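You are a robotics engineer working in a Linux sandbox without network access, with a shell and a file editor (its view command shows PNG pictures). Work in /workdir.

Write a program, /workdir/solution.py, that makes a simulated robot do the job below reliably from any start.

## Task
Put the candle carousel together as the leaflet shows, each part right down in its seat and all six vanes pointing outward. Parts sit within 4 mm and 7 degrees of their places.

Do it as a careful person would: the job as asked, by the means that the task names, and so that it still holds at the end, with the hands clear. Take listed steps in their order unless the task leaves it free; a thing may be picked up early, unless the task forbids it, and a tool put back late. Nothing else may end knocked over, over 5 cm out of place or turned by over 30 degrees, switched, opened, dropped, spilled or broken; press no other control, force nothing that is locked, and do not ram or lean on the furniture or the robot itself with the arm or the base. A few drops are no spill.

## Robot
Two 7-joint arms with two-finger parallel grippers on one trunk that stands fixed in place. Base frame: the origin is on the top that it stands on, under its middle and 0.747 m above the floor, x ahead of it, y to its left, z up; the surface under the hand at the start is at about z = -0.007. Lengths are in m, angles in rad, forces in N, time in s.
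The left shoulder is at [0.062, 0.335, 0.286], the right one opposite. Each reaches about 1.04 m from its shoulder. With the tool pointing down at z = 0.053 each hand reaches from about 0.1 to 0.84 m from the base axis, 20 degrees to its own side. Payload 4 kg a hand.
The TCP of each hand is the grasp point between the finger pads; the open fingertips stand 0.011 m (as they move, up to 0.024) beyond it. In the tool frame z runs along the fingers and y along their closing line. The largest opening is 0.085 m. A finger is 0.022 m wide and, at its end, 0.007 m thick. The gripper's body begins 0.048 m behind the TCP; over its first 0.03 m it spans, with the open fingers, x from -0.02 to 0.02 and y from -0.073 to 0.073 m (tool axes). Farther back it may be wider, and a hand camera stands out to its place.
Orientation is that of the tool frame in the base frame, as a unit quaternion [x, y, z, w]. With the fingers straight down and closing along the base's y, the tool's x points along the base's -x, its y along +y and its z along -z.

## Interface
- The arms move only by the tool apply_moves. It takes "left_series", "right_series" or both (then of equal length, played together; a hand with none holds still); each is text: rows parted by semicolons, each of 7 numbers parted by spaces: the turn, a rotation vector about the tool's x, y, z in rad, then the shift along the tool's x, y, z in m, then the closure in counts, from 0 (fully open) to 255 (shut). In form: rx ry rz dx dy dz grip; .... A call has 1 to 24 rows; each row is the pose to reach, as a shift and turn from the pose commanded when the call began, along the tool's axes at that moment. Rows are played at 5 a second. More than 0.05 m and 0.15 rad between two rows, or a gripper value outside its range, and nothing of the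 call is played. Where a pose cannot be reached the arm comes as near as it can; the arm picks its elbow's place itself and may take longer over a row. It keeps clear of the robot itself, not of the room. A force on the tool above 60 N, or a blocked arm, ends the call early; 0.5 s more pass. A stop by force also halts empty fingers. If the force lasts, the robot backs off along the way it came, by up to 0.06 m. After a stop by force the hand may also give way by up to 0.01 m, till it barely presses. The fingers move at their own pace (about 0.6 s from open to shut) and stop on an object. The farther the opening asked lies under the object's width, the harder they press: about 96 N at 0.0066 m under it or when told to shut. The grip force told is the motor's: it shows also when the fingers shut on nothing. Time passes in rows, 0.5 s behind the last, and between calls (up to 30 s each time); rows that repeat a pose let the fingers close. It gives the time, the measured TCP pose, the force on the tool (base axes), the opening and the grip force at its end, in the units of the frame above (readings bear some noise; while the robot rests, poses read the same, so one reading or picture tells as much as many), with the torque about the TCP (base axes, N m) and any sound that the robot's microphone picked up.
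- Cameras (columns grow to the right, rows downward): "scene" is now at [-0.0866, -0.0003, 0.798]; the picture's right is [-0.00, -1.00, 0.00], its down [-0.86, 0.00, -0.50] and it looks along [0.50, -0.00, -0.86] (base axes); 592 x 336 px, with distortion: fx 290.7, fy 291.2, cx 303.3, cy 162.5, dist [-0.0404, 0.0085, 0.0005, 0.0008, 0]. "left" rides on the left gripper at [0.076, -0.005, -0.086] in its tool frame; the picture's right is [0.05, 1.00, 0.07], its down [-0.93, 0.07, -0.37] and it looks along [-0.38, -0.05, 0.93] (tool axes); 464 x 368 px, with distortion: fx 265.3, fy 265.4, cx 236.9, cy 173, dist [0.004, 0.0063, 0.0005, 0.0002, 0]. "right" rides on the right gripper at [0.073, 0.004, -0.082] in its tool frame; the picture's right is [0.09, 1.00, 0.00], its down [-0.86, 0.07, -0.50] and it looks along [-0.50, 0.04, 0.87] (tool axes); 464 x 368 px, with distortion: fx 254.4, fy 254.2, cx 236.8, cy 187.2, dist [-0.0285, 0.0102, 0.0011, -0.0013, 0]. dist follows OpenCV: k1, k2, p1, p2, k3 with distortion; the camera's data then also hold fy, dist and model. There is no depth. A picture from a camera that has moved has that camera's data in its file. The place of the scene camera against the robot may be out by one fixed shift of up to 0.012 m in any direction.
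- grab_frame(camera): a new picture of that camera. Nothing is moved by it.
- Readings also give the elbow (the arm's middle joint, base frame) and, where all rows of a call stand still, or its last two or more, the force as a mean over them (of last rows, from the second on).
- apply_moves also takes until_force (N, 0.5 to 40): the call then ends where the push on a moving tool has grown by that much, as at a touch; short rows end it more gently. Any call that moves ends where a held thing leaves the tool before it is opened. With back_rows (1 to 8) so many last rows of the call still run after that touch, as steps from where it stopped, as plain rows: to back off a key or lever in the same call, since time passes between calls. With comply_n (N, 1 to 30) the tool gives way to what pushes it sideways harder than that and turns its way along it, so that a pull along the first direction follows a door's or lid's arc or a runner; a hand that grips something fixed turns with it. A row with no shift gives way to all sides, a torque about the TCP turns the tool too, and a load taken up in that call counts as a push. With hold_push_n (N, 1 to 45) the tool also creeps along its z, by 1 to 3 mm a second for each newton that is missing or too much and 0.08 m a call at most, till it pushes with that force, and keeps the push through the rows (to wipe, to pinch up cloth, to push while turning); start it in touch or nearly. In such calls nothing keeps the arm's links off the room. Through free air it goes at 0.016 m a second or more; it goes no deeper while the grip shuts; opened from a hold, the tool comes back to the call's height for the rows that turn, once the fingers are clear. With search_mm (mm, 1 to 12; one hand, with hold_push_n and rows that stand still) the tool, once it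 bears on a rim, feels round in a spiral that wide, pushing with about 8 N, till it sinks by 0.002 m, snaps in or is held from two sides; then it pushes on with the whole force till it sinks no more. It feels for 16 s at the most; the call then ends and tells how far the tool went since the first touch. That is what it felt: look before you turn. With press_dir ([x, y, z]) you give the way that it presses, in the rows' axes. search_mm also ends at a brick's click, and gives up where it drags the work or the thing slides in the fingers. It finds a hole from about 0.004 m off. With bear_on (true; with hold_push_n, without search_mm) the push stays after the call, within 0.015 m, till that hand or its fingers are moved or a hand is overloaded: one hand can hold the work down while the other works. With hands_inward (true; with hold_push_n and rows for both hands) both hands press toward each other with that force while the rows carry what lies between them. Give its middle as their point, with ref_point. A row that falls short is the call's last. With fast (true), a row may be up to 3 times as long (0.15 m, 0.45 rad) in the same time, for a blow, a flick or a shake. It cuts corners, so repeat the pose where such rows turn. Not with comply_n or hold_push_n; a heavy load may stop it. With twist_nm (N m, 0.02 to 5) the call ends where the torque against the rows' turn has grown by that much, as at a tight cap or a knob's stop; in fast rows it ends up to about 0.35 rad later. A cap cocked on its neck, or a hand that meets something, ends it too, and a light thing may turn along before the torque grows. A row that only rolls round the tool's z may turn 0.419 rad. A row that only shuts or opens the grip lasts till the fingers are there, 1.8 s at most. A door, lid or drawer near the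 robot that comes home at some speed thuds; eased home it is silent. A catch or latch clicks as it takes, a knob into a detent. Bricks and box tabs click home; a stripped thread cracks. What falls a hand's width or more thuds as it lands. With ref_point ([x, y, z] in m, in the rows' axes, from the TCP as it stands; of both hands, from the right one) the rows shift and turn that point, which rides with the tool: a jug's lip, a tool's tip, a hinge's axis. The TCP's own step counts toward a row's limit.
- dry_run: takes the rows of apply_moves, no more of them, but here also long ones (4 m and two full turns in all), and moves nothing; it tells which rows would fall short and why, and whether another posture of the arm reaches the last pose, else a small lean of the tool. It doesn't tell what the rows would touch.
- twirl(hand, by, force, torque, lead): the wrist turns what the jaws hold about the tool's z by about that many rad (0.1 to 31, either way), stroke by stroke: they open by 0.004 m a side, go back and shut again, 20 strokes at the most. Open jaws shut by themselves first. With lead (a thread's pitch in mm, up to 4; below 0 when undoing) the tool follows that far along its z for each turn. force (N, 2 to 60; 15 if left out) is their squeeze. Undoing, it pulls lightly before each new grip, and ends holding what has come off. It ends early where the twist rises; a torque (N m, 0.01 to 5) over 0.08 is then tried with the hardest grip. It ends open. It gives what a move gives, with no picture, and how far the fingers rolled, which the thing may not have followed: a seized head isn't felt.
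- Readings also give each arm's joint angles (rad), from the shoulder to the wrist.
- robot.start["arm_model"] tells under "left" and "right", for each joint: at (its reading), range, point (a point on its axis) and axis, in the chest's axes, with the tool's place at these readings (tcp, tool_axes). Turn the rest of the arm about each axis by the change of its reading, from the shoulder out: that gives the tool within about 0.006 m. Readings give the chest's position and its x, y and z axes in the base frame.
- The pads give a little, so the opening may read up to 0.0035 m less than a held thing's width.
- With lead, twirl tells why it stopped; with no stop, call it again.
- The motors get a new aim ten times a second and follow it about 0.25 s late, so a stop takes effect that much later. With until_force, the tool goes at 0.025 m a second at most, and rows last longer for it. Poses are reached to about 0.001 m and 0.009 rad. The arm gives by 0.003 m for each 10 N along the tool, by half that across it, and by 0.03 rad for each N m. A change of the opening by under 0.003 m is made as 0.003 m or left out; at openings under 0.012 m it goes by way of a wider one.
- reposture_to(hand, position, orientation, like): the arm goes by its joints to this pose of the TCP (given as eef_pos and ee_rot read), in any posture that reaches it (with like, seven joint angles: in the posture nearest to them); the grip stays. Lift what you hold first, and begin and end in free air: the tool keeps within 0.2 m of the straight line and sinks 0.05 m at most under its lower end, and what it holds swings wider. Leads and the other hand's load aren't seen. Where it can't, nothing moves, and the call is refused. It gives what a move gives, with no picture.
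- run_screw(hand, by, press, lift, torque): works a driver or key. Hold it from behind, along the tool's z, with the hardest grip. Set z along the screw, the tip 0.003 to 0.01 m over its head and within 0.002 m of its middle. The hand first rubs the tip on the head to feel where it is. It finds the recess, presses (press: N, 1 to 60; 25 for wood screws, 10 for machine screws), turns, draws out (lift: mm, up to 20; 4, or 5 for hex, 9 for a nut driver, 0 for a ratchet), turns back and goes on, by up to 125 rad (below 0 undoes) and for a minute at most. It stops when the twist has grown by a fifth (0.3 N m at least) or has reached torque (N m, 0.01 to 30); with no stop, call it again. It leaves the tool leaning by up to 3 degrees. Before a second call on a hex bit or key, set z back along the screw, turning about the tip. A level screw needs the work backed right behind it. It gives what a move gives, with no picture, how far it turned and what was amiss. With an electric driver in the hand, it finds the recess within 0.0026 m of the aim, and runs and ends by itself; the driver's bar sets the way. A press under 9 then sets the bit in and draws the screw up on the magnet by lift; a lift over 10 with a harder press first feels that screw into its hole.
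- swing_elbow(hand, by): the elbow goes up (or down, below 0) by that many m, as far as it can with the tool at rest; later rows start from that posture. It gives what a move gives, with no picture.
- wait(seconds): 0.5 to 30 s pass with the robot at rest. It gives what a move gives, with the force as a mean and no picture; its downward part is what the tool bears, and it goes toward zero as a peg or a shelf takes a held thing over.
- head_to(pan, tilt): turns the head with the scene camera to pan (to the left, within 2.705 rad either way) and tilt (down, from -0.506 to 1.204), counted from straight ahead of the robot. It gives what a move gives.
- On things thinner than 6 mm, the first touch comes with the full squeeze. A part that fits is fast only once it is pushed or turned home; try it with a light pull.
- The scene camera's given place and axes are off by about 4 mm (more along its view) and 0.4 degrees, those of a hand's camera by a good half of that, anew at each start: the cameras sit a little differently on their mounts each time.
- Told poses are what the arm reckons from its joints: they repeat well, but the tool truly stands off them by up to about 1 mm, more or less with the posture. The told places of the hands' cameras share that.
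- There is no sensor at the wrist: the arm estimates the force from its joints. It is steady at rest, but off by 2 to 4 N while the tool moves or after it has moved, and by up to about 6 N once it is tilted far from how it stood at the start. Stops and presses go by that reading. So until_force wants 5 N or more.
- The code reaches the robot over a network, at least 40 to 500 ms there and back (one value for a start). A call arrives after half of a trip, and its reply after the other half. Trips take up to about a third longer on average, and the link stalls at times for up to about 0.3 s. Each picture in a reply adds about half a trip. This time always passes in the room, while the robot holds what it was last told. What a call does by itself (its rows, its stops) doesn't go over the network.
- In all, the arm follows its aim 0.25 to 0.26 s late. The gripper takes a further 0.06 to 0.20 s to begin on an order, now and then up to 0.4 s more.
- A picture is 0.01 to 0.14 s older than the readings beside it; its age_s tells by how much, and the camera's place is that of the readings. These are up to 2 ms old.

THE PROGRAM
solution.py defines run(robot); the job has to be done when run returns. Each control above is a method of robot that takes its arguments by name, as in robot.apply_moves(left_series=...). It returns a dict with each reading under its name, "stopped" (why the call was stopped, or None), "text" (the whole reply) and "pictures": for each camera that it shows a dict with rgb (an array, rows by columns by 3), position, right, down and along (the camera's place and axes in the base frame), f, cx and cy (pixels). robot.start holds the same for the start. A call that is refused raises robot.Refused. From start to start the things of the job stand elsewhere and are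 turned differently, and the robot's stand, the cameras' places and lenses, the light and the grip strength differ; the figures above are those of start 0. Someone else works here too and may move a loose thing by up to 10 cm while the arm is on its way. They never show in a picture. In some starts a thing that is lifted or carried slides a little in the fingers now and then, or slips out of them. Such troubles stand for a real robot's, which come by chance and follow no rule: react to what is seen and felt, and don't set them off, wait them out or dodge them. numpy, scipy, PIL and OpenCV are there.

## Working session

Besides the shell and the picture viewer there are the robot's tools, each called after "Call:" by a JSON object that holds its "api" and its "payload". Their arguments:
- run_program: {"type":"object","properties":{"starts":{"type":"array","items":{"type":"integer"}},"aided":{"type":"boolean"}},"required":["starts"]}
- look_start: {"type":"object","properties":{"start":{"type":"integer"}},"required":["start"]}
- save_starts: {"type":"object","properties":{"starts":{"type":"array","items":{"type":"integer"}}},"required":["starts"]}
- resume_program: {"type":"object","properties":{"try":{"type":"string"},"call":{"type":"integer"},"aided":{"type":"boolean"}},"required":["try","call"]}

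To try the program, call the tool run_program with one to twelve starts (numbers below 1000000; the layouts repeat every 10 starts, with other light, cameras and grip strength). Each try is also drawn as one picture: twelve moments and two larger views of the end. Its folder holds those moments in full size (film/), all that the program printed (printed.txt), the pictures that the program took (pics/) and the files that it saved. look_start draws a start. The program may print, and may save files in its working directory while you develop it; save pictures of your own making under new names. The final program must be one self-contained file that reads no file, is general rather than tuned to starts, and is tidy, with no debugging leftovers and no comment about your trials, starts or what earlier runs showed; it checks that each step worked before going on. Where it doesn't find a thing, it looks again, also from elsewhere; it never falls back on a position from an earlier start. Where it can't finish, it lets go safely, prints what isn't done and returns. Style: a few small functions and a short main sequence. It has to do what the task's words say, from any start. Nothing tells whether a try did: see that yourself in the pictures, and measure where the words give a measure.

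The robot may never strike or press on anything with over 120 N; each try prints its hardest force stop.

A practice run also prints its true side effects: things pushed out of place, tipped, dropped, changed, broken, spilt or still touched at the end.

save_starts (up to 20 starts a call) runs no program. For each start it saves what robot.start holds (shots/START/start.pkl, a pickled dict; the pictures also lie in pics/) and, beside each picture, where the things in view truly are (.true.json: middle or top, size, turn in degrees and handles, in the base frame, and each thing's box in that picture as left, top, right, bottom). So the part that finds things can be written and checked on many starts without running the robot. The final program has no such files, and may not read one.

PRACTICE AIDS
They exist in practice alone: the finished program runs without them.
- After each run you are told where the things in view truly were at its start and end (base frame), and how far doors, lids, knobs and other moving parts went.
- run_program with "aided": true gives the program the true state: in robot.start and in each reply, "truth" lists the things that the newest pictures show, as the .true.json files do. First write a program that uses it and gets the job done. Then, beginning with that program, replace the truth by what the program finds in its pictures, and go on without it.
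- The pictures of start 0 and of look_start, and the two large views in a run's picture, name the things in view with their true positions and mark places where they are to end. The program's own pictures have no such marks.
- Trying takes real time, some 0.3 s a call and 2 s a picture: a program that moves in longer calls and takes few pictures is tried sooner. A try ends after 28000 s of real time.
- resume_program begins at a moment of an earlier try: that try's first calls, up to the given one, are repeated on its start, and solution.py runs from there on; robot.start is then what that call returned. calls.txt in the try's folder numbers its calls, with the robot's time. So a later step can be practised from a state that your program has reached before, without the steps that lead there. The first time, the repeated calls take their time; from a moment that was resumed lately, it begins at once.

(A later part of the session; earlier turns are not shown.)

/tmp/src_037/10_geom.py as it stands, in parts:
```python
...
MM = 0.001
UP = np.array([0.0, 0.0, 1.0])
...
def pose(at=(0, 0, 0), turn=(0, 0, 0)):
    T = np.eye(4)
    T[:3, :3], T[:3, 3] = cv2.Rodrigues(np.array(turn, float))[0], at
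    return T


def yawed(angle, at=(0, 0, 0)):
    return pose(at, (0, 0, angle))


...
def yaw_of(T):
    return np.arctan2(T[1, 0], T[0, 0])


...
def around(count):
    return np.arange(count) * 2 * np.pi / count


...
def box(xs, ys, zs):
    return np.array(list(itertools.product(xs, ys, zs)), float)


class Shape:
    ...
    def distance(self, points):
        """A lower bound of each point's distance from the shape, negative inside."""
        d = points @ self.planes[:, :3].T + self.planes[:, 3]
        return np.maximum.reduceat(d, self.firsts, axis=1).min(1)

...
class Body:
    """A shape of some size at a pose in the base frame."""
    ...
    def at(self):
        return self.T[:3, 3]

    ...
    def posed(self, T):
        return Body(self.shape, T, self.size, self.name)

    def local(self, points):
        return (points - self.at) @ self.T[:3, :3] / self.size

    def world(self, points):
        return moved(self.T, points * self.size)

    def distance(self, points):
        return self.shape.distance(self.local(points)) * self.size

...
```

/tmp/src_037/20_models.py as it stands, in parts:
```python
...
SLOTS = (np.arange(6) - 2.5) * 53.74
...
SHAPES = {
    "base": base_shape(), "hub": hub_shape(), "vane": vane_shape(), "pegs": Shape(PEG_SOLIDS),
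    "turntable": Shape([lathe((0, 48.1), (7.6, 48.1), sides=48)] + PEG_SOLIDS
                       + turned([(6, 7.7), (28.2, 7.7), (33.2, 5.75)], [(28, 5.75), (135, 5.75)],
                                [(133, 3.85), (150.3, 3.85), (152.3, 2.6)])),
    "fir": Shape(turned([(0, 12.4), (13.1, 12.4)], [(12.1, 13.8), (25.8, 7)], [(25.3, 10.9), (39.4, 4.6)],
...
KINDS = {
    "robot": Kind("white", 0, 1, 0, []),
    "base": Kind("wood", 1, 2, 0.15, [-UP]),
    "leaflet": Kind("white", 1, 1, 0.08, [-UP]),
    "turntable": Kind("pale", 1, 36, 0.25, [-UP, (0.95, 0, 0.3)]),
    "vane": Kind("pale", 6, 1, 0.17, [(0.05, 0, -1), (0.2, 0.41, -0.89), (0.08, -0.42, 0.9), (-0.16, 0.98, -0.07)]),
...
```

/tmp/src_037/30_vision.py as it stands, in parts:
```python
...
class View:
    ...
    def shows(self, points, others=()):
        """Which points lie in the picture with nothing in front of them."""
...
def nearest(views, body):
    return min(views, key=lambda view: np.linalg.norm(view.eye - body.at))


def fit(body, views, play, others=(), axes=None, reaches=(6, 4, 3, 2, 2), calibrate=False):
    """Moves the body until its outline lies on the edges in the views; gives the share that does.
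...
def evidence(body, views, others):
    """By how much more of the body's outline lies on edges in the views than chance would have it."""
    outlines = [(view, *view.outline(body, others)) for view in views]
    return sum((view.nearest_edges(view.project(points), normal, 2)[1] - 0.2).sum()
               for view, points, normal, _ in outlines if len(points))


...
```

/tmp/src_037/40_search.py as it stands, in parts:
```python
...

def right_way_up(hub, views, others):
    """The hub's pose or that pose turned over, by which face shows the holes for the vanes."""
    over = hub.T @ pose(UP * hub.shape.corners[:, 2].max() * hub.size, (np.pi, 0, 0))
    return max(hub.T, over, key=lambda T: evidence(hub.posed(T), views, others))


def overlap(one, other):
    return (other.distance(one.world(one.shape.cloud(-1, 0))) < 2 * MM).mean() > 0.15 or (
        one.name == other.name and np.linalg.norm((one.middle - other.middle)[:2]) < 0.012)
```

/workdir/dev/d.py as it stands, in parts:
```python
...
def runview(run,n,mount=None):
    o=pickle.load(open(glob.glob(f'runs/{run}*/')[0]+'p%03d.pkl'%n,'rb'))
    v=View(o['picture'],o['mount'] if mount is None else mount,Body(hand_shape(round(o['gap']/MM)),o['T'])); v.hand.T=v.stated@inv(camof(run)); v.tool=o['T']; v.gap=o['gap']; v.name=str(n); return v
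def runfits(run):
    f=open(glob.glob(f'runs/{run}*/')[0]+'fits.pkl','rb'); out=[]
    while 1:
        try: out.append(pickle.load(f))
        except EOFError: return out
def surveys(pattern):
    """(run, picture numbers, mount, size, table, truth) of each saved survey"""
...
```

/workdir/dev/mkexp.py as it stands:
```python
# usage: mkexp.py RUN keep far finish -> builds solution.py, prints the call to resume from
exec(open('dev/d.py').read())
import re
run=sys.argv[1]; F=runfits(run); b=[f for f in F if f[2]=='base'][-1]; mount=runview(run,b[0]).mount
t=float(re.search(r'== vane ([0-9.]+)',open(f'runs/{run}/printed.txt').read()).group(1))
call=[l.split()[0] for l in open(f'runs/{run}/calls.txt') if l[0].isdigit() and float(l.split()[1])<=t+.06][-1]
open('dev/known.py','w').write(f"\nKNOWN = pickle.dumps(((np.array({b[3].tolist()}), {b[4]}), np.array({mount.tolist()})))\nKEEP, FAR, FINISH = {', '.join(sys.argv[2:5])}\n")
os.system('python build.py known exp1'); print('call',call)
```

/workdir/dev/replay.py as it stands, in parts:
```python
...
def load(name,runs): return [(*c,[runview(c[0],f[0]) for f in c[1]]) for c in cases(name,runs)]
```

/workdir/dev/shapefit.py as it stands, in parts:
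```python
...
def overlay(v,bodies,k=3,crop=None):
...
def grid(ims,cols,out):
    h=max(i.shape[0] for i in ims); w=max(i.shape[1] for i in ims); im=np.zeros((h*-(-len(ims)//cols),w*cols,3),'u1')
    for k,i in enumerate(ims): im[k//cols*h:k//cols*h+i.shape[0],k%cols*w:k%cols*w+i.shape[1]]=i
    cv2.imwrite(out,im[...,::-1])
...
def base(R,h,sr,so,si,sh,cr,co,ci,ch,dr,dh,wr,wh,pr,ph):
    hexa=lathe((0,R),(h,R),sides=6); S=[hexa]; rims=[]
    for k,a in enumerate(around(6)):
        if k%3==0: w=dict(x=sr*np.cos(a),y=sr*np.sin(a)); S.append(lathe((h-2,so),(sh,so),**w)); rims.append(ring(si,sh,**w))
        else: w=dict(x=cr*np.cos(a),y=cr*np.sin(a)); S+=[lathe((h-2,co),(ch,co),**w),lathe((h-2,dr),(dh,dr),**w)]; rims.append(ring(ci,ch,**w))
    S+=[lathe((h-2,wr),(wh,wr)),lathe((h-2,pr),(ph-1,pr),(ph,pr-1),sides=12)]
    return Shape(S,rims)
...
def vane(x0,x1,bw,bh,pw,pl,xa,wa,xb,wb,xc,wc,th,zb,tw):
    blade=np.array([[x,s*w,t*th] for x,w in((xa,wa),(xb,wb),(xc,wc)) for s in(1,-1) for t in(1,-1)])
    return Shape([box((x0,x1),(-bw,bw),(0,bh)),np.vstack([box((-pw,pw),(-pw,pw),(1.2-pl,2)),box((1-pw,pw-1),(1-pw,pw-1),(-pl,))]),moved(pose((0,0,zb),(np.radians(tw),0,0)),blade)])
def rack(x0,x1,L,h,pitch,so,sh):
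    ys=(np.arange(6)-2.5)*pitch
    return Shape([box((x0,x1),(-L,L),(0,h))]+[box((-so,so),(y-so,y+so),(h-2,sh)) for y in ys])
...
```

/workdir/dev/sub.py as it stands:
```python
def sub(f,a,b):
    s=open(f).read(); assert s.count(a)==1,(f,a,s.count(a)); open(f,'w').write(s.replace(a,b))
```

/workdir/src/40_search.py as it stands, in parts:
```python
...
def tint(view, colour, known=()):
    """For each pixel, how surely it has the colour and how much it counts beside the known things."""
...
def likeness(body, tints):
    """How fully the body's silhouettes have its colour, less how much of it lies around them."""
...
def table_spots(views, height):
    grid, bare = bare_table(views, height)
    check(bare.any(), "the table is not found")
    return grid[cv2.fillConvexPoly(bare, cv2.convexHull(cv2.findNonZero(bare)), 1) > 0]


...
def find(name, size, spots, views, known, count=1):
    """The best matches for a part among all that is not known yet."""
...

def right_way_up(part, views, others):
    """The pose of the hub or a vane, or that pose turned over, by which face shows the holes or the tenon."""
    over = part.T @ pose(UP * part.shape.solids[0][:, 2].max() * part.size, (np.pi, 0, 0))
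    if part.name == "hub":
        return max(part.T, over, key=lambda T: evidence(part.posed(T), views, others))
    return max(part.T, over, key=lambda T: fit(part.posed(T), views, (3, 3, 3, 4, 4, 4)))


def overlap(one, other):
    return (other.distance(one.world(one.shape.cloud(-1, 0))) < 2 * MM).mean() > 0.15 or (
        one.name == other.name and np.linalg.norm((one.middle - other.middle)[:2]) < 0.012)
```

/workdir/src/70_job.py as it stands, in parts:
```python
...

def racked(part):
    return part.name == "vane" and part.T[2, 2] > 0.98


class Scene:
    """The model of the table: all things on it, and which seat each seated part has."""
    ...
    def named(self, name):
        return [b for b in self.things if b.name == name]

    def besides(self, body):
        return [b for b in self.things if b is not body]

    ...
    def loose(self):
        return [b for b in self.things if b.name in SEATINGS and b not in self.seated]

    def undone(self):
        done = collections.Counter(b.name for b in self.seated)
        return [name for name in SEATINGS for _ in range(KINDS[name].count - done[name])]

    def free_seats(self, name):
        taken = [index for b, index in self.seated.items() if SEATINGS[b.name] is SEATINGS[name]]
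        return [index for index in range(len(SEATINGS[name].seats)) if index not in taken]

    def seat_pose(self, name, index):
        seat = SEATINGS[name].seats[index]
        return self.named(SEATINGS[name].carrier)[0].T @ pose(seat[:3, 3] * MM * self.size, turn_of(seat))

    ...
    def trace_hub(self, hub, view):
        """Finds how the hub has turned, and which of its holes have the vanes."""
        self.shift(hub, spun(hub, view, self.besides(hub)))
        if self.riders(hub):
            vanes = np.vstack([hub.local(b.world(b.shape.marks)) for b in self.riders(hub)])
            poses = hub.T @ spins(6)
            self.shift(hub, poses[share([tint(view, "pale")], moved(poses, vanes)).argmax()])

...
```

```bash
cd /workdir && export OMP_NUM_THREADS=1 OPENBLAS_NUM_THREADS=1; cat > dev/vcache.py <<'E'
# caches the finds of vanes and rack for surveys
exec(open('dev/d.py').read())
def basefor(run):
    src={'040_start210':'037_start210','041_start217':'037_start217'}.get(run,run)
    if os.path.exists(f'runs/{run}/from'): src=open(f'runs/{run}/from').read().strip()
    b=[f for f in runfits(src) if f[2]=='base']; return b
def case(run,n,built):
    f=f'/tmp/vc_{run}_{n}.pkl'
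    S=[s for s in surveys(run) if s[1][0]==n][0]
    views=[runview(run,k,S[2]) for k in S[1]]
    if not os.path.exists(f):
        b=basefor(run)[-1 if built else 0]; scene=Scene(); base=Body(SHAPES['base'],b[3],b[4],'base'); scene.things.append(base); scene.size,scene.table=base.size,base.at[2]
        if built:
            for name in scene.undone()[:-6]:
                i=scene.free_seats(name)[0]; b=Body(SHAPES[name],scene.seat_pose(name,i),scene.size,name); scene.things.append(b); scene.seated[b]=i
            scene.trace_hub(b,nearest(views,b))
            for i in range(6):
                p=Body(SHAPES['vane'],scene.seat_pose('vane',i),scene.size,'vane')
                if fit(p,views,(2,2,2,3,3,3),scene.things)>.3: scene.things.append(p); scene.seated[p]=i
        spots=table_spots(views,scene.table)
        for name,kind in KINDS.items():
            missing=kind.count-len(scene.named(name))
            if missing>0: scene.things+=find(name,1.0 if name=='leaflet' else scene.size,spots,views,scene.things,missing)
        pickle.dump(([(b.name,b.T,b.size,scene.seated.get(b)) for b in scene.things if b.name!='robot'],scene.size,scene.table),open(f,'wb'))
    L,size,table=pickle.load(open(f,'rb')); scene=Scene(); scene.size,scene.table=size,table
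    for name,T,s,i in L:
        b=Body(SHAPES[name],T,s,name); scene.things.append(b)
        if i is not None: scene.seated[b]=i
    return scene,views
CASES=[('038_start305',n,1) for n in (124,133,163,172,180,198,225,252)]+[('037_start213',n,1) for n in (149,158,165,174,183,190)]+[('040_start210',n,1) for n in (19,41,52,61,70)]+[('041_start217',n,1) for n in (19,30,50,61,72)]
if __name__=='__main__' and sys.argv[0].endswith('vcache.py'):
    for c in CASES[int(sys.argv[1])::2]: print(c); case(*c)
E
(python dev/vcache.py 0 > /tmp/o0 2>&1 & python dev/vcache.py 1 > /tmp/o1 2>&1; wait); cat /tmp/o0 /tmp/o1 | grep -v leaflet | cut -c1-250 | head -70
```

```text
('038_start305', 124, 1)
found vane [ 632. -300.   11.][0.73 0.42]3 [ 555. -296.   17.][0.67 0.5 ]3
found rack [ 572. -275.   -7.][0.77 0.52]0
('038_start305', 163, 1)
found vane [ 636. -302.   12.][0.76 0.33]3
found rack [ 573. -274.   -7.][0.79 0.52]0
('038_start305', 180, 1)
found vane [ 636. -302.   13.][0.76 0.36]3
found rack [ 573. -274.   -7.][0.77 0.52]0
('038_start305', 225, 1)
found vane [ 638. -306.   12.][0.76 0.38]3
found vane
found rack [ 572. -274.   -7.][0.77 0.52]0
('037_start213', 149, 1)
found vane [ 583. -249.   13.][0.78 0.58]27
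found rack [ 635. -232.   -3.][0.74 0.62]0
('037_start213', 165, 1)
found vane [ 583. -248.   14.][0.77 0.58]27
found rack [ 635. -232.   -3.][0.75 0.63]0
('037_start213', 183, 1)
found vane [ 600. -244.   16.][0.71 0.49]155
found rack [ 642. -235.   -3.][0.76 0.64]0
('040_start210', 19, 1)
found vane [ 628. -296.   16.][0.77 0.59]3 [ 591. -332.   16.][0.75 0.6 ]3 [ 553. -243.    8.][0.8  0.48]155 [ 517. -404.   16.][0.7 0.6]3 [ 479. -440.   16.][0.69 0.6 ]3 [ 666. -261.   16.][0.7  0.53]3
found rack [ 572. -350.   -7.][0.77 0.51]0
('040_start210', 52, 1)
found vane [ 552. -155.    8.][0.77 0.69]27 [ 548. -243.    7.][0.75 0.65]155 [ 460. -495.    7.][0.71 0.66]155 [ 517. -404.   16.][0.68 0.59]3 [ 592. -333.   16.][0.57 0.52]3 [ 572. -272.    9.][0.46 0.3 ]27
found rack [ 573. -350.   -7.][0.78 0.56]0
('040_start210', 70, 1)
found vane [ 553. -156.    8.][0.83 0.7 ]27 [ 514. -251.    7.][0.78 0.67]155 [ 460. -495.    8.][0.7  0.64]155 [ 515. -408.   16.][0.67 0.58]3 [ 589. -336.   16.][0.62 0.51]3 [ 548. -285.   -0.][0.46 0.31]86
found rack [ 570. -353.   -7.][0.8  0.58]0
('041_start217', 30, 1)
found vane [ 584. -342.   17.][0.79 0.56]3 [ 690. -225.   17.][0.72 0.59]3 [ 548. -382.   17.][0.69 0.49]3 [ 602. -280.   12.][0.68 0.46]155 [ 619. -303.   17.][0.57 0.53]3 [ 515. -430.   15.][0.62 0.33]3
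found rack [ 601. -322.   -7.][0.63 0.44]0
('041_start217', 61, 1)
found vane [ 514. -405.    9.][0.76 0.57]27 [ 583. -344.   17.][0.77 0.54]3 [ 689. -226.   17.][0.71 0.56]3 [ 601. -283.   10.][0.71 0.46]27 [ 453. -361.   12.][0.7  0.35]3 [ 618. -304.   17.][0.53 0.53]3
found rack [ 600. -324.   -7.][0.72 0.43]0
('038_start305', 133, 1)
found vane [ 632. -300.   11.][0.76 0.47]3 [ 555. -296.   17.][0.67 0.5 ]3
found rack [ 572. -275.   -7.][0.76 0.5 ]0
('038_start305', 172, 1)
found vane [ 636. -304.   12.][0.73 0.37]3
found rack [ 573. -274.   -7.][0.76 0.53]0
('038_start305', 198, 1)
found vane [ 636. -303.   12.][0.77 0.39]3
found rack [ 572. -274.   -7.][0.77 0.53]0
('038_start305', 252, 1)
found vane [ 639. -303.   13.][0.76 0.35]3
found rack [ 572. -274.   -7.][0.78 0.53]0
('037_start213', 158, 1)
found vane [ 583. -248.   13.][0.77 0.54]27
found rack [ 635. -232.   -3.][0.74 0.63]0
('037_start213', 174, 1)
found vane [ 593. -245.   14.][0.78 0.57]27
found rack [ 642. -235.   -3.][0.77 0.63]0
('037_start213', 190, 1)
found vane [ 594. -245.   14.][0.77 0.53]27
found rack [ 642. -235.   -3.][0.74 0.62]0
('040_start210', 41, 1)
found vane [ 552. -156.    8.][0.8  0.68]27 [ 629. -297.   16.][0.78 0.58]3 [ 591. -332.   16.][0.75 0.59]3 [ 460. -495.    8.][0.69 0.64]155 [ 517. -404.   16.][0.68 0.59]3 [ 551. -244.    8.][0.76 0.44]155
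found rack [ 572. -350.   -7.][0.79 0.55]0
('040_start210', 61, 1)
found vane [ 552. -156.    8.][0.84 0.71]27 [ 514. -251.    7.][0.82 0.69]155 [ 460. -495.    8.][0.7  0.65]155 [ 516. -405.   16.][0.67 0.6 ]3 [ 591. -334.   16.][0.6  0.47]3 [ 561. -288.    8.][0.5  0.29]27
found rack [ 572. -351.   -7.][0.79 0.57]0
('041_start217', 19, 1)
found vane [ 584. -343.   17.][0.77 0.55]3 [ 548. -382.   17.][0.78 0.52]3 [ 690. -225.   17.][0.71 0.58]3 [ 512. -422.   17.][0.75 0.51]3 [ 602. -279.   12.][0.67 0.48]155 [ 619. -304.   17.][0.57 0.54]3
found rack [ 601. -323.   -7.][0.66 0.43]0
('041_start217', 50, 1)
found vane [ 583. -344.   17.][0.8  0.54]3 [ 547. -384.   17.][0.78 0.52]3 [ 689. -226.   17.][0.71 0.58]3 [ 600. -284.   11.][0.7  0.46]27 [ 618. -305.   17.][0.54 0.54]3 [ 446. -363.   13.][0.68 0.29]3
found rack [ 600. -324.   -7.][0.74 0.47]0
```

```bash
cd /workdir && export OMP_NUM_THREADS=1 OPENBLAS_NUM_THREADS=1; cat > /tmp/v1.py <<'E'
exec(open('dev/vcache.py').read())
def trials(part,views,others):
    pivot=part.world(np.array([0.06,0,0.00565]))
    views=sorted(views,key=lambda v:np.linalg.norm(v.eye-pivot)+1-v.shows(part.world(part.shape.corners),others).mean())[:4]
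    near=[b for b in others if b.distance(part.world(part.shape.corners)).min()<0.15]
    tints=[tint(v,'pale',others) for v in views]; out=[]
    for roll,pitch,h in itertools.product(around(12),(-.3,0,.3),(0,0.012)):
        T=yawed(yaw_of(part.T),pivot+UP*h)@pose(turn=(0,pitch,0))@pose(turn=(roll,0,0))@pose(-part.local(pivot)*part.size)
        b=part.posed(T); s=fit(b,views,(6,6,6,10,10,10),(),pose(pivot),reaches=(7,6,5,4,3))
        out.append((s,b))
    out.sort(key=lambda o:-o[0]); res=[]
    for s,b in out[:12]+[(0,part.posed(part.T))]:
        s=fit(b,views,(3,3,3,5,5,5),near,pose(b.middle),reaches=(4,3,3,2,2)); res.append((likeness(b,tints),s,evidence(b,views,near),b))
    return views,res
def desc(r):
    b=r[-1]; return f"{r[0]:.2f} {r[1]:.2f} {r[2]:.0f} {(b.at/MM).round()} dn{(-b.T[2,:3]).round(2)}"
if sys.argv[0].endswith('v1.py'):
  ims=[]
  for k in map(int,sys.argv[1:]):
    scene,views=case(*CASES[k]); rack=scene.named('rack')[0]
    for part in scene.loose():
        if part.name!='vane': continue
        d=min(np.linalg.norm(rack.local(part.at)/MM-(0,y,22.4)) for y in SLOTS)
        if d<4 and racked(part): continue
        t=time.time(); vs,res=trials(part,views,scene.besides(part)); print(CASES[k],round(time.time()-t,1),'was',desc(res[-1]))
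        res.sort(key=lambda r:-r[0]*r[1]); print('     best',desc(res[0])); 
        nx=[r for r in res if abs(r[-1].T-res[0][-1].T).max()>.4]
        if nx: print('     next',desc(nx[0]))
        for v in vs[:2]: ims.append(np.ascontiguousarray(overlay(v,[res[0][-1]],4,(300,240)))); cv2.putText(ims[-1],str(k),(3,16),0,.6,(255,255,0),2)
  grid(ims,6,'v/s.png')
E
python /tmp/v1.py 0 2 8 12 16 23
```

```text
('038_start305', 124, 1) 2.9 was 0.79 0.53 822 [ 633. -299.    2.] dn[-0.03  0.06 -1.  ]
     best 0.78 0.54 895 [ 633. -300.   12.] dn[-0.06 -0.04  1.  ]
     next 0.78 0.54 817 [ 633. -299.    1.] dn[-0.05  0.06 -1.  ]
('038_start305', 163, 1) 2.9 was 0.81 0.53 787 [ 635. -301.   -1.] dn[-0.1   0.13 -0.99]
     best 0.81 0.56 872 [ 636. -303.    7.] dn[-0.14 -0.13  0.98]
     next 0.81 0.55 776 [ 635. -301.   -4.] dn[-0.13  0.14 -0.98]
('037_start213', 149, 1) 2.6 was 0.80 0.64 771 [ 583. -248.   14.] dn[ 0.19  0.44 -0.88]
     best 0.83 0.69 858 [ 588. -247.   24.] dn[ 0.19 -0.44  0.88]
     next 0.80 0.64 771 [ 583. -248.   14.] dn[ 0.19  0.44 -0.88]
('037_start213', 183, 1) 2.5 was 0.83 0.68 875 [ 599. -244.   23.] dn[ 0.18 -0.46  0.87]
     best 0.83 0.69 910 [ 599. -244.   24.] dn[ 0.18 -0.46  0.87]
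     next 0.78 0.61 774 [ 594. -245.   14.] dn[ 0.19  0.45 -0.87]
('040_start210', 52, 1) 2.9 was 0.81 0.72 882 [ 553. -155.    7.] dn[ 0.19  0.41 -0.89]
     best 0.81 0.72 881 [ 553. -155.    7.] dn[ 0.19  0.41 -0.89]
('040_start210', 52, 1) 3.0 was 0.84 0.67 901 [ 548. -243.    8.] dn[ 0.09 -0.45  0.89]
     best 0.84 0.67 902 [ 548. -243.    8.] dn[ 0.09 -0.45  0.89]
     next 0.83 0.64 824 [ 543. -243.   -2.] dn[ 0.08  0.46 -0.88]
('040_start210', 52, 1) 2.5 was 0.83 0.67 751 [ 460. -495.    8.] dn[ 0.09 -0.44  0.9 ]
     best 0.83 0.67 751 [ 460. -495.    8.] dn[ 0.09 -0.44  0.9 ]
     next 0.82 0.65 705 [ 459. -499.   -1.] dn[ 0.1   0.43 -0.9 ]
('040_start210', 52, 1) 2.6 was 0.56 0.36 521 [ 571. -272.    7.] dn[ 0.18  0.33 -0.93]
     best 0.69 0.58 907 [ 574. -263.    2.] dn[-0.22 -0.92  0.34]
     next 0.60 0.53 769 [ 566. -270.   -2.] dn[-0.22  0.91 -0.34]
('041_start217', 72, 1) 2.7 was 0.82 0.65 856 [ 515. -262.    8.] dn[ 0.18  0.44 -0.88]
     best 0.82 0.65 856 [ 515. -262.    8.] dn[ 0.18  0.44 -0.88]
('041_start217', 72, 1) 2.5 was 0.81 0.62 660 [ 513. -405.    7.] dn[ 0.17  0.38 -0.91]
     best 0.82 0.63 766 [ 515. -401.   18.] dn[ 0.16 -0.37  0.92]
     next 0.81 0.62 660 [ 513. -405.    7.] dn[ 0.17  0.38 -0.91]
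('041_start217', 72, 1) 2.6 was 0.79 0.56 765 [ 599. -283.    8.] dn[ 0.14  0.37 -0.92]
     best 0.82 0.59 824 [ 601. -279.   17.] dn[ 0.12 -0.37  0.92]
     next 0.79 0.56 765 [ 599. -283.    8.] dn[ 0.14  0.37 -0.92]
('041_start217', 72, 1) 2.8 was 0.74 0.58 821 [ 455. -359.    9.] dn[ 0.08 -0.15 -0.98]
     best 0.75 0.58 824 [ 455. -359.    9.] dn[ 0.08 -0.16 -0.98]
     next 0.74 0.53 776 [ 454. -361.   19.] dn[0.08 0.16 0.98]
```

View /workdir/v/s.png

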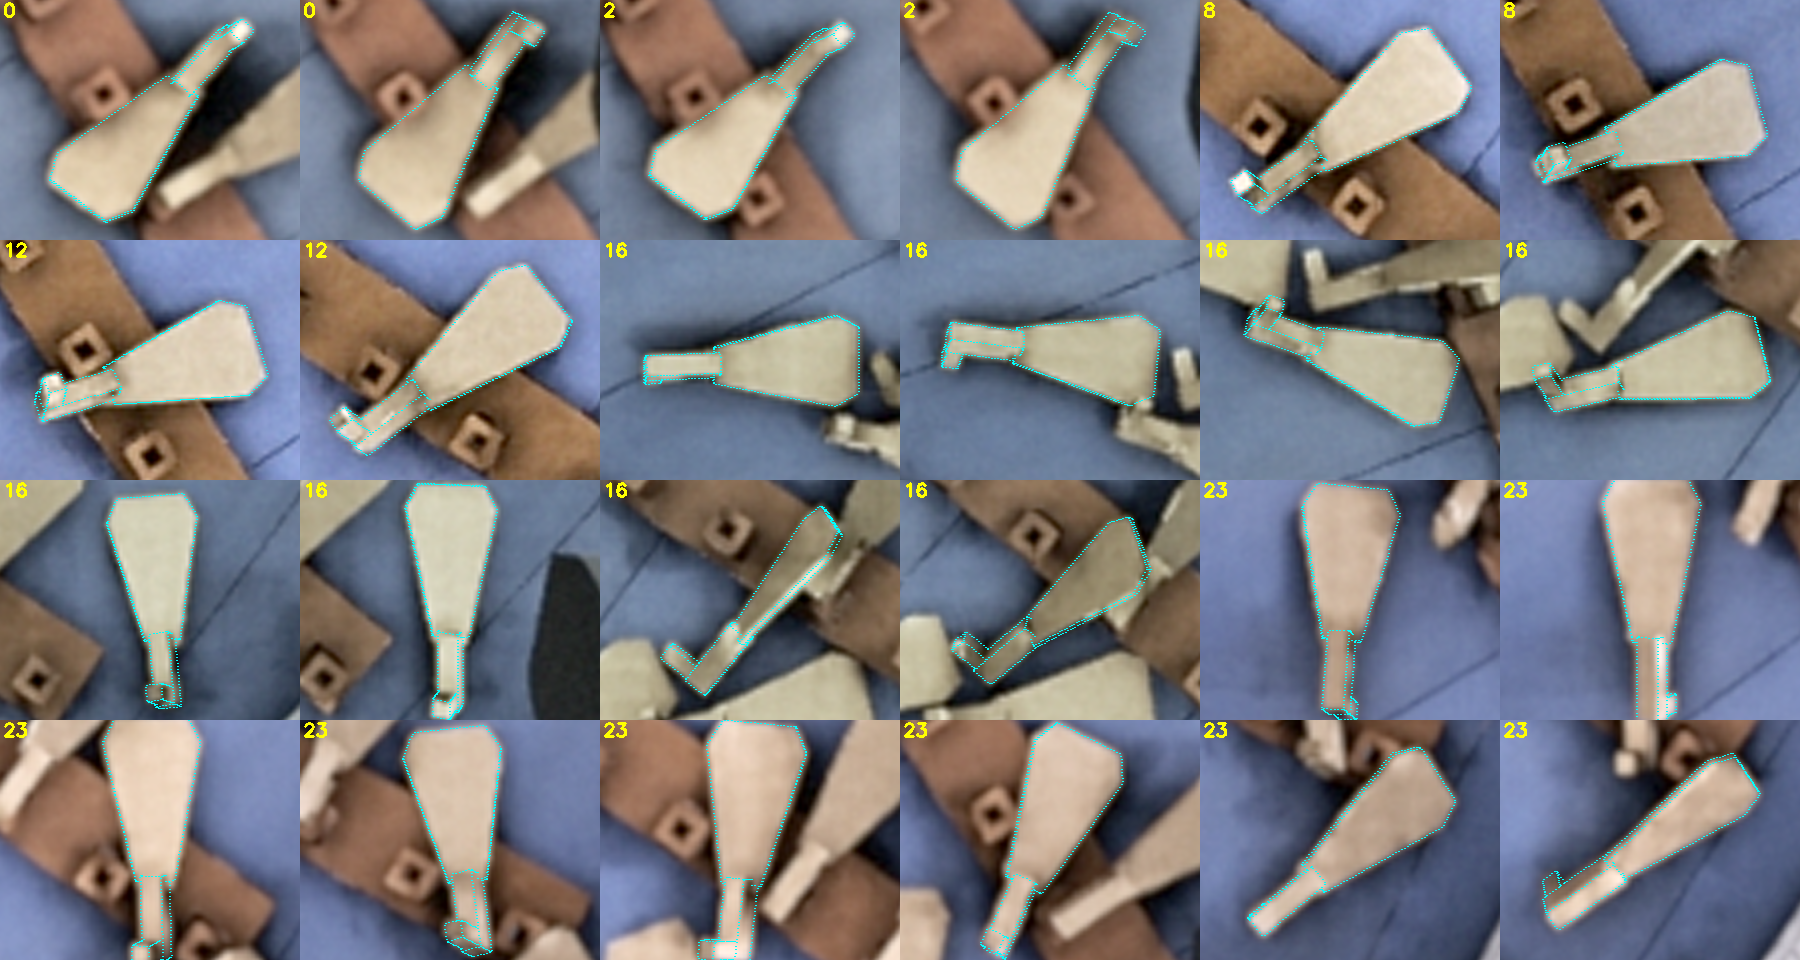

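```bash
cd /workdir && export OMP_NUM_THREADS=1 OPENBLAS_NUM_THREADS=1; cat > /tmp/v2.py <<'E'
exec(open('/tmp/v1.py').read())
import io
NORMAL=[(d[5:-1],1,0) for p in ('037','036') for d in sorted(glob.glob(f'runs/{p}*/'))][:20]
out=[]
for c in (CASES+NORMAL)[int(sys.argv[1])::2]:
    with contextlib.redirect_stdout(io.StringIO()): scene,views=case(*c)
    for part in scene.loose():
        if part.name!='vane': continue
        others=scene.besides(part); vs,res=trials(part,views,others)
        e0=evidence(part,vs,others)
        def pen(b):
            P=b.world(b.shape.corners); return max(scene.table-P[:,2].min(),-min(o.distance(P).min() for o in others))/MM
        out.append((c,part.T,scene.table,e0,[(r[0],r[1],r[2],r[3].T,pen(r[3]),(r[3].world(r[3].shape.corners)[:,2].min()-scene.table)/MM) for r in res]))
    pickle.dump(out,open(f'/tmp/v2_{sys.argv[1]}.pkl','wb'))
E
(timeout 570 python /tmp/v2.py 0 > /tmp/o0 2>&1 & timeout 570 python /tmp/v2.py 1 > /tmp/o1 2>&1; wait); tail -n3 /tmp/o0 /tmp/o1; cat > /tmp/v3.py <<'E'
import pickle,numpy as np
out=sum([pickle.load(open(f'/tmp/v2_{k}.pkl','rb')) for k in (0,1)],[]); out.sort(key=lambda o:(o[0][2],o[0]))
same=[]
for c,T,table,e0,res in out:
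    b=max(res,key=lambda r:r[2]); ang=np.degrees(np.arccos(np.clip(b[3][2,:3]@T[2,:3],-1,1)))
    if ang<5 and abs(b[3][2,3]-T[2,3])<.003: same.append(b[2]/e0); continue
    print(c[0][:3],c[0][9:],c[1],f"tilt {np.degrees(np.arccos(T[2,2])):.0f} z {(T[2,3]-table)*1e3:.0f} | ang {ang:.0f} dz {(b[3][2,3]-T[2,3])*1e3:.0f} ratio {b[2]/e0:.2f} vsfree {b[2]/res[-1][2]:.2f} sup {b[1]:.2f}/{res[-1][1]:.2f} pen {b[4]:.0f}/{res[-1][4]:.0f}")
print(len(same),np.percentile(same,[0,50,90,100]))
E
python /tmp/v3.py
```

```text
==> /tmp/o0 <==
                                                                ~~~~^^^^
  File "<string>", line 9, in case
IndexError: list index out of range

==> /tmp/o1 <==
037 210 1 tilt 3 z 23 | ang 175 dz 10 ratio 1.04 vsfree 1.04 sup 0.59/0.66 pen -2/4
037 210 1 tilt 3 z 23 | ang 175 dz 9 ratio 1.10 vsfree 1.09 sup 0.58/0.64 pen -1/4
037 210 1 tilt 3 z 23 | ang 173 dz 10 ratio 1.04 vsfree 1.03 sup 0.52/0.60 pen -1/4
037 211 1 tilt 3 z 23 | ang 174 dz 10 ratio 1.03 vsfree 1.03 sup 0.59/0.66 pen -1/4
037 211 1 tilt 3 z 23 | ang 175 dz 11 ratio 1.00 vsfree 1.00 sup 0.59/0.69 pen -1/4
037 211 1 tilt 3 z 23 | ang 174 dz 10 ratio 1.08 vsfree 1.08 sup 0.56/0.64 pen -0/4
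037 212 1 tilt 3 z 24 | ang 174 dz 10 ratio 1.04 vsfree 1.05 sup 0.66/0.76 pen -1/4
037 212 1 tilt 3 z 24 | ang 174 dz 11 ratio 1.09 vsfree 1.08 sup 0.63/0.72 pen -2/4
037 213 1 tilt 3 z 25 | ang 174 dz 11 ratio 1.08 vsfree 1.08 sup 0.64/0.72 pen -2/5
037 213 1 tilt 3 z 25 | ang 174 dz 11 ratio 1.04 vsfree 1.03 sup 0.63/0.73 pen -2/5
037 213 1 tilt 3 z 25 | ang 174 dz 11 ratio 1.07 vsfree 1.04 sup 0.68/0.77 pen -1/4
037 213 1 tilt 3 z 25 | ang 174 dz 12 ratio 1.06 vsfree 1.07 sup 0.58/0.66 pen -2/5
037 213 1 tilt 3 z 24 | ang 175 dz 11 ratio 1.00 vsfree 1.01 sup 0.63/0.72 pen -1/4
037 214 1 tilt 3 z 23 | ang 174 dz 11 ratio 0.97 vsfree 1.04 sup 0.59/0.67 pen -1/4
037 214 1 tilt 3 z 23 | ang 174 dz 10 ratio 1.07 vsfree 1.02 sup 0.58/0.67 pen -1/4
037 215 1 tilt 3 z 25 | ang 174 dz 11 ratio 1.05 vsfree 1.06 sup 0.56/0.66 pen -1/4
037 215 1 tilt 3 z 24 | ang 174 dz 11 ratio 1.02 vsfree 1.02 sup 0.60/0.66 pen -1/4
037 215 1 tilt 3 z 25 | ang 174 dz 11 ratio 1.09 vsfree 1.06 sup 0.58/0.67 pen -2/4
037 215 1 tilt 27 z 16 | ang 46 dz -6 ratio 1.32 vsfree 1.34 sup 0.63/0.37 pen -0/6
037 216 1 tilt 3 z 24 | ang 174 dz 10 ratio 1.04 vsfree 1.06 sup 0.55/0.59 pen -3/0
037 217 1 tilt 3 z 24 | ang 173 dz 11 ratio 1.05 vsfree 1.08 sup 0.50/0.55 pen -2/-1
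037 218 1 tilt 3 z 24 | ang 173 dz 11 ratio 1.09 vsfree 1.09 sup 0.49/0.56 pen -0/3
037 218 1 tilt 3 z 24 | ang 175 dz 10 ratio 1.02 vsfree 1.04 sup 0.53/0.60 pen 0/3
037 218 1 tilt 3 z 24 | ang 6 dz -0 ratio 0.96 vsfree 1.00 sup 0.56/0.56 pen 3/3
037 218 1 tilt 3 z 25 | ang 6 dz -2 ratio 0.98 vsfree 1.00 sup 0.55/0.55 pen 3/3
037 219 1 tilt 3 z 23 | ang 174 dz 11 ratio 1.08 vsfree 1.10 sup 0.63/0.72 pen -1/3
037 219 1 tilt 3 z 23 | ang 174 dz 11 ratio 1.01 vsfree 1.01 sup 0.63/0.73 pen -1/3
037 219 1 tilt 3 z 23 | ang 175 dz 10 ratio 1.05 vsfree 1.07 sup 0.57/0.67 pen 0/3
037 213 149 tilt 27 z 16 | ang 157 dz 10 ratio 1.10 vsfree 1.11 sup 0.69/0.64 pen -0/-0
037 213 158 tilt 27 z 16 | ang 158 dz 10 ratio 1.19 vsfree 1.14 sup 0.70/0.62 pen -0/-0
037 213 165 tilt 27 z 17 | ang 157 dz 11 ratio 1.09 vsfree 1.09 sup 0.69/0.63 pen -1/-1
037 213 174 tilt 27 z 17 | ang 158 dz 9 ratio 1.16 vsfree 1.15 sup 0.66/0.59 pen -0/-0
037 213 183 tilt 155 z 19 | ang 7 dz 7 ratio 1.05 vsfree 1.04 sup 0.69/0.68 pen -1/-0
037 213 190 tilt 27 z 17 | ang 157 dz 10 ratio 1.17 vsfree 1.17 sup 0.70/0.63 pen -0/-0
038 305 124 tilt 3 z 18 | ang 177 dz 1 ratio 1.12 vsfree 1.09 sup 0.54/0.53 pen -2/5
038 305 124 tilt 3 z 25 | ang 5 dz 0 ratio 1.06 vsfree 1.00 sup 0.60/0.60 pen 5/4
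038 305 133 tilt 3 z 18 | ang 178 dz 2 ratio 1.05 vsfree 1.06 sup 0.57/0.58 pen -3/6
038 305 133 tilt 3 z 25 | ang 173 dz 10 ratio 1.16 vsfree 1.08 sup 0.52/0.59 pen -0/4
038 305 163 tilt 3 z 20 | ang 171 dz -5 ratio 1.23 vsfree 1.11 sup 0.56/0.53 pen -1/9
038 305 172 tilt 3 z 20 | ang 169 dz -5 ratio 1.10 vsfree 1.06 sup 0.56/0.55 pen -1/9
038 305 180 tilt 3 z 20 | ang 170 dz -6 ratio 1.35 vsfree 1.06 sup 0.58/0.54 pen -1/10
038 305 198 tilt 3 z 20 | ang 170 dz -4 ratio 1.05 vsfree 1.05 sup 0.56/0.55 pen -1/9
038 305 225 tilt 3 z 20 | ang 171 dz -7 ratio 1.35 vsfree 1.10 sup 0.56/0.52 pen -0/10
038 305 252 tilt 3 z 20 | ang 170 dz -7 ratio 1.27 vsfree 1.11 sup 0.55/0.51 pen -1/11
040 210 19 tilt 155 z 15 | ang 11 dz -3 ratio 1.05 vsfree 1.00 sup 0.70/0.70 pen -0/-0
040 210 19 tilt 3 z 23 | ang 175 dz 10 ratio 1.05 vsfree 1.05 sup 0.60/0.67 pen -1/4
040 210 41 tilt 3 z 23 | ang 174 dz 10 ratio 1.06 vsfree 1.05 sup 0.56/0.64 pen -1/5
040 210 41 tilt 155 z 14 | ang 12 dz -3 ratio 1.07 vsfree 1.00 sup 0.66/0.66 pen 1/1
040 210 52 tilt 3 z 23 | ang 175 dz 10 ratio 1.05 vsfree 1.05 sup 0.56/0.64 pen -1/4
040 210 52 tilt 27 z 16 | ang 136 dz -7 ratio 1.91 vsfree 1.74 sup 0.58/0.36 pen 0/3
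040 210 61 tilt 3 z 23 | ang 175 dz 9 ratio 1.01 vsfree 1.01 sup 0.58/0.64 pen 0/3
040 210 61 tilt 3 z 22 | ang 174 dz 10 ratio 1.09 vsfree 1.11 sup 0.54/0.57 pen -1/3
040 210 61 tilt 27 z 15 | ang 160 dz -5 ratio 1.44 vsfree 1.29 sup 0.36/0.34 pen 2/3
040 210 70 tilt 3 z 23 | ang 175 dz 10 ratio 1.06 vsfree 1.06 sup 0.55/0.62 pen -0/3
040 210 70 tilt 3 z 23 | ang 175 dz 10 ratio 1.09 vsfree 1.10 sup 0.56/0.61 pen 1/4
040 210 70 tilt 86 z 6 | ang 156 dz 1 ratio 1.58 vsfree 1.47 sup 0.53/0.33 pen -1/3
041 217 19 tilt 3 z 24 | ang 174 dz 10 ratio 1.07 vsfree 1.09 sup 0.52/0.61 pen -1/4
041 217 19 tilt 3 z 24 | ang 176 dz 10 ratio 1.05 vsfree 1.04 sup 0.56/0.64 pen -0/3
041 217 19 tilt 3 z 24 | ang 174 dz 10 ratio 1.01 vsfree 1.02 sup 0.51/0.59 pen -1/4
041 217 19 tilt 155 z 19 | ang 4 dz 5 ratio 1.03 vsfree 1.00 sup 0.59/0.60 pen -1/-1
041 217 30 tilt 3 z 24 | ang 174 dz 10 ratio 1.06 vsfree 1.08 sup 0.51/0.57 pen -0/4
041 217 30 tilt 155 z 19 | ang 5 dz 5 ratio 1.05 vsfree 1.00 sup 0.62/0.62 pen -1/-1
041 217 30 tilt 3 z 23 | ang 18 dz 15 ratio 1.22 vsfree 1.07 sup 0.58/0.46 pen -1/3
041 217 50 tilt 3 z 24 | ang 174 dz 10 ratio 1.04 vsfree 1.04 sup 0.50/0.58 pen -1/4
041 217 50 tilt 3 z 24 | ang 174 dz 9 ratio 1.03 vsfree 1.04 sup 0.52/0.60 pen 0/4
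041 217 50 tilt 27 z 18 | ang 161 dz 7 ratio 1.11 vsfree 1.10 sup 0.60/0.58 pen -1/1
041 217 50 tilt 3 z 20 | ang 15 dz -3 ratio 1.25 vsfree 1.00 sup 0.52/0.51 pen -2/-2
041 217 61 tilt 27 z 16 | ang 159 dz 8 ratio 1.17 vsfree 1.15 sup 0.63/0.63 pen -0/3
041 217 61 tilt 3 z 24 | ang 175 dz 10 ratio 1.04 vsfree 1.08 sup 0.51/0.59 pen -0/4
041 217 61 tilt 3 z 24 | ang 175 dz 10 ratio 1.04 vsfree 1.04 sup 0.55/0.63 pen -0/3
041 217 61 tilt 27 z 17 | ang 161 dz 7 ratio 1.10 vsfree 1.10 sup 0.58/0.56 pen -1/1
041 217 61 tilt 3 z 19 | ang 9 dz -3 ratio 1.17 vsfree 1.00 sup 0.58/0.58 pen -1/-1
041 217 72 tilt 27 z 16 | ang 159 dz 9 ratio 1.17 vsfree 1.16 sup 0.63/0.62 pen -1/3
041 217 72 tilt 27 z 18 | ang 161 dz 7 ratio 1.09 vsfree 1.09 sup 0.59/0.56 pen -1/0
041 217 72 tilt 3 z 19 | ang 9 dz -3 ratio 1.17 vsfree 1.00 sup 0.58/0.58 pen -1/-1
61 [0.95939308 0.99705541 1.00537539 1.06522584]
```

```bash
cd /workdir && export OMP_NUM_THREADS=1 OPENBLAS_NUM_THREADS=1; cp -r src /tmp/src_038; cat dev/sub.py; python - <<'E'
exec(open('dev/sub.py').read())
s=open('src/40_search.py').read()
a=s.index('def right_way_up'); b=s.index('def overlap')
s=s[:a]+'''def right_way_up(hub, views, others):
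    """The hub's pose, or that pose turned over, by which face shows the holes."""
    over = hub.T @ pose(UP * hub.shape.corners[:, 2].max() * hub.size, (np.pi, 0, 0))
    return max(hub.T, over, key=lambda T: evidence(hub.posed(T), views, others))


def tumbled(vane, views, others, table):
    """The pose of a vane that may lie in any way, even across the rack: the best fit from all rolls and slopes."""
    blade = np.array([60, 0, 5.65]) * MM
    pivot = yawed(yaw_of(vane.T), vane.world(blade))
    views = sorted(views, key=lambda view: np.linalg.norm(view.eye - vane.middle)
                   - view.shows(vane.world(vane.shape.corners), others).mean())[:4]
    trials = [vane.posed(pivot @ pose(UP * height, (0, slope, 0)) @ pose(turn=(roll, 0, 0)) @ pose(-blade * vane.size))
              for roll, slope, height in box(around(12), (-0.3, 0, 0.3), (0, 0.012))]
    trials.sort(key=lambda trial: -fit(trial, views, (6, 6, 6, 10, 10, 10), axes=pivot, reaches=(7, 6, 5, 4, 3)))

    def score(body, play=(3, 3, 3, 5, 5, 5)):
        support = fit(body, views, play, others, pose(body.middle), (4, 3, 3, 2, 2))
        sunk = body.world(body.shape.corners)[:, 2].min() < table - 4 * MM
        return 0 if sunk else support ** 2 * evidence(body, views, others)

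    best_score, best = max(((score(trial), trial) for trial in trials[:12] + [vane.posed(vane.T)]), key=lambda t: t[0])
    vane.dbg = best_score / (1e-9 + score(vane, np.zeros(6))), best.T  # dev
    print("tumbled", (vane.at / MM).round(), round(vane.dbg[0], 2), (best.at / MM).round(), -best.T[2, :3])  # dev
    return best.T if best_score > 1.25 * score(vane, np.zeros(6)) else vane.T


'''+s[b:]
open('src/40_search.py','w').write(s)
sub('src/70_job.py','''        for part in scene.loose():
            if part.name in ("hub", "vane") and part is not self.load and not racked(part):
                part.T = right_way_up(part, views, scene.besides(part))
''','''        for part in scene.loose():
            if part.name == "hub" and part is not self.load:
                part.T = right_way_up(part, views, scene.besides(part))
            elif part.name == "vane" and part is not self.load:
                part.T = tumbled(part, views, scene.besides(part), scene.table)
''')
E
cat > /tmp/v2.py <<'E'
exec(open('dev/vcache.py').read())
import io
NORMAL=[(d[5:-1],1,0) for p in ('037','035','034') for d in sorted(glob.glob(f'runs/{p}*/'))][:22]
out=[]
for c in (CASES+NORMAL)[int(sys.argv[1])::2]:
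  with contextlib.redirect_stdout(io.StringIO()):
    try: scene,views=case(*c)
    except IndexError: continue
    for part in scene.loose():
        if part.name!='vane': continue
        T=part.T; t=time.time(); part.T=tumbled(part,views,scene.besides(part),scene.table)
        out.append((c,T,scene.table,*part.dbg,time.time()-t))
    pickle.dump(out,open(f'/tmp/v2_{sys.argv[1]}.pkl','wb'))
E
cat > /tmp/v3.py <<'E'
import pickle,numpy as np
np.set_printoptions(precision=2,linewidth=200,suppress=True)
out=sum([pickle.load(open(f'/tmp/v2_{k}.pkl','rb')) for k in (0,1)],[]); out.sort(key=lambda o:(o[0][2],o[0]))
same=[[],[]]
for c,T,table,r,B,t in out:
    ang=np.degrees(np.arccos(np.clip(B[2,:3]@T[2,:3],-1,1)))
    if ang<7 and abs(B[2,3]-T[2,3])<.003: same[int(T[2,2]>.98)].append(r); continue
    print(c[0][:3],c[0][9:],c[1],f"tilt {np.degrees(np.arccos(T[2,2])):.0f} z {(T[2,3]-table)*1e3:.0f} | ang {ang:.0f} dz {(B[2,3]-T[2,3])*1e3:.0f} ratio {min(r,99):.2f}")
for s in same: print(len(s),np.percentile(s,[0,50,90,97,100]))
print(np.mean([o[-1] for o in out]))
E
(timeout 570 python /tmp/v2.py 0 > /tmp/o0 2>&1 & timeout 570 python /tmp/v2.py 1 > /tmp/o1 2>&1; wait); tail -n3 /tmp/o0 /tmp/o1; python /tmp/v3.py
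```

```text
def sub(f,a,b):
    s=open(f).read(); assert s.count(a)==1,(f,a,s.count(a)); open(f,'w').write(s.replace(a,b))
==> /tmp/o0 <==

==> /tmp/o1 <==
035 209 1 tilt 27 z 21 | ang 24 dz 3 ratio 7.95
037 215 1 tilt 27 z 16 | ang 46 dz -6 ratio 4.26
037 213 149 tilt 27 z 16 | ang 157 dz 10 ratio 1.34
037 213 158 tilt 27 z 16 | ang 158 dz 10 ratio 1.61
037 213 165 tilt 27 z 17 | ang 157 dz 11 ratio 1.31
037 213 174 tilt 27 z 17 | ang 158 dz 9 ratio 1.53
037 213 183 tilt 155 z 19 | ang 7 dz 7 ratio 2.01
037 213 190 tilt 27 z 17 | ang 157 dz 10 ratio 1.53
038 305 124 tilt 3 z 18 | ang 178 dz 1 ratio 1.69
038 305 133 tilt 3 z 18 | ang 178 dz 2 ratio 1.39
038 305 163 tilt 3 z 20 | ang 171 dz -5 ratio 3.07
038 305 172 tilt 3 z 20 | ang 169 dz -5 ratio 2.28
038 305 180 tilt 3 z 20 | ang 170 dz -6 ratio 3.70
038 305 198 tilt 3 z 20 | ang 170 dz -4 ratio 2.04
038 305 225 tilt 3 z 20 | ang 171 dz -7 ratio 3.51
038 305 252 tilt 3 z 20 | ang 170 dz -7 ratio 3.08
040 210 19 tilt 155 z 15 | ang 11 dz -3 ratio 1.83
040 210 41 tilt 155 z 14 | ang 12 dz -3 ratio 1.79
040 210 52 tilt 27 z 16 | ang 136 dz -7 ratio 5.99
040 210 61 tilt 27 z 15 | ang 160 dz -5 ratio 1.89
040 210 70 tilt 86 z 6 | ang 156 dz 1 ratio 4.51
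041 217 19 tilt 155 z 19 | ang 4 dz 4 ratio 1.31
041 217 30 tilt 155 z 19 | ang 4 dz 5 ratio 1.52
041 217 30 tilt 3 z 23 | ang 18 dz 15 ratio 3.60
041 217 50 tilt 27 z 18 | ang 161 dz 7 ratio 1.82
041 217 50 tilt 3 z 20 | ang 15 dz -3 ratio 3.47
041 217 61 tilt 27 z 16 | ang 159 dz 8 ratio 1.31
041 217 61 tilt 27 z 17 | ang 161 dz 7 ratio 1.67
041 217 61 tilt 3 z 19 | ang 9 dz -3 ratio 2.75
041 217 72 tilt 27 z 16 | ang 159 dz 9 ratio 1.30
041 217 72 tilt 27 z 18 | ang 161 dz 7 ratio 1.74
041 217 72 tilt 3 z 19 | ang 9 dz -3 ratio 2.40
23 [0.99 1.02 1.05 1.07 1.07]
141 [0.97 1.07 1.16 1.25 2.58]
2.485953125418449
```

```bash
cd /workdir && export OMP_NUM_THREADS=1 OPENBLAS_NUM_THREADS=1; python - <<'E'
exec(open('dev/sub.py').read())
sub('src/70_job.py','''def racked(part):
    return part.name == "vane" and part.T[2, 2] > 0.98


''','')
sub('src/40_search.py','''def tumbled(''','''def racked(part):
    return part.name == "vane" and part.T[2, 2] > 0.98


def tumbled(''')
sub('src/40_search.py','''    return best.T if best_score > 1.25 * score(vane, np.zeros(6)) else vane.T''','''    return vane.T if racked(vane) and best_score < 1.25 * score(vane, np.zeros(6)) else best.T''')
E
python dev/mkexp.py 037_start210 2 0.15 1
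```

```text
1485 lines
call 299
```

Call:
{"api": "resume_program", "payload": {"try": "037_start210", "call": 299}}

```text
start 210: the program ran to its end; ended at 2627 s after 768 calls; force stops 0; side effects: none; picture: runs/042_start210/film.png
truly, at the start (base frame, m): carousel base middle [0.391, -0.154, 0.013], turned 137.0 degrees; turntable middle [0.209, -0.06, 0.066], turned 142.0 degrees; toy fir middle [0.165, 0.245, 0.021], turned 160.0 degrees; toy snowman middle [0.337, 0.068, 0.02], turned -177.0 degrees; turned post middle [0.417, 0.069, 0.055], turned 99.0 degrees; turned post middle [0.374, 0.015, 0.055], turned 115.0 degrees; cross beam middle [0.555, -0.102, -0.002], turned 142.0 degrees; small candle middle [0.259, 0.102, 0.025], turned 96.0 degrees; small candle middle [0.361, 0.183, 0.025], turned 116.0 degrees; small candle middle [0.375, 0.125, 0.025], turned 95.0 degrees; small candle middle [0.316, 0.167, 0.025], turned 140.0 degrees; vane hub middle [0.484, -0.326, 0.005], turned -156.0 degrees; vane middle [0.698, -0.294, 0.013], turned -46.0 degrees; vane middle [0.661, -0.33, 0.013], turned -46.0 degrees; vane middle [0.623, -0.366, 0.013], turned -46.0 degrees; vane middle [0.586, -0.401, 0.013], turned -46.0 degrees
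truly, at the end (base frame, m): carousel base middle [0.387, -0.156, 0.013], turned 133.0 degrees; turntable middle [0.387, -0.156, 0.085], turned 104.0 degrees; toy fir middle [0.416, -0.149, 0.048], turned 160.0 degrees; toy snowman middle [0.357, -0.163, 0.047], turned 149.0 degrees; turned post middle [0.338, -0.103, 0.071], turned 58.0 degrees; turned post middle [0.436, -0.209, 0.071], turned 70.0 degrees; cross beam middle [0.387, -0.156, 0.124], turned 133.0 degrees; small candle middle [0.365, -0.227, 0.044], turned -25.0 degrees; small candle middle [0.459, -0.14, 0.044], turned 142.0 degrees; small candle middle [0.408, -0.085, 0.044], turned -29.0 degrees; small candle middle [0.315, -0.172, 0.044], turned 47.0 degrees; vane hub middle [0.387, -0.156, 0.153], turned -123.0 degrees; vane middle [0.688, -0.271, 0.008], turned 33.0 degrees; vane middle [0.661, -0.328, 0.013], turned -46.0 degrees; vane middle [0.662, -0.382, 0.003], turned -57.0 degrees; vane middle [0.322, -0.154, 0.164], turned 177.0 degrees
```

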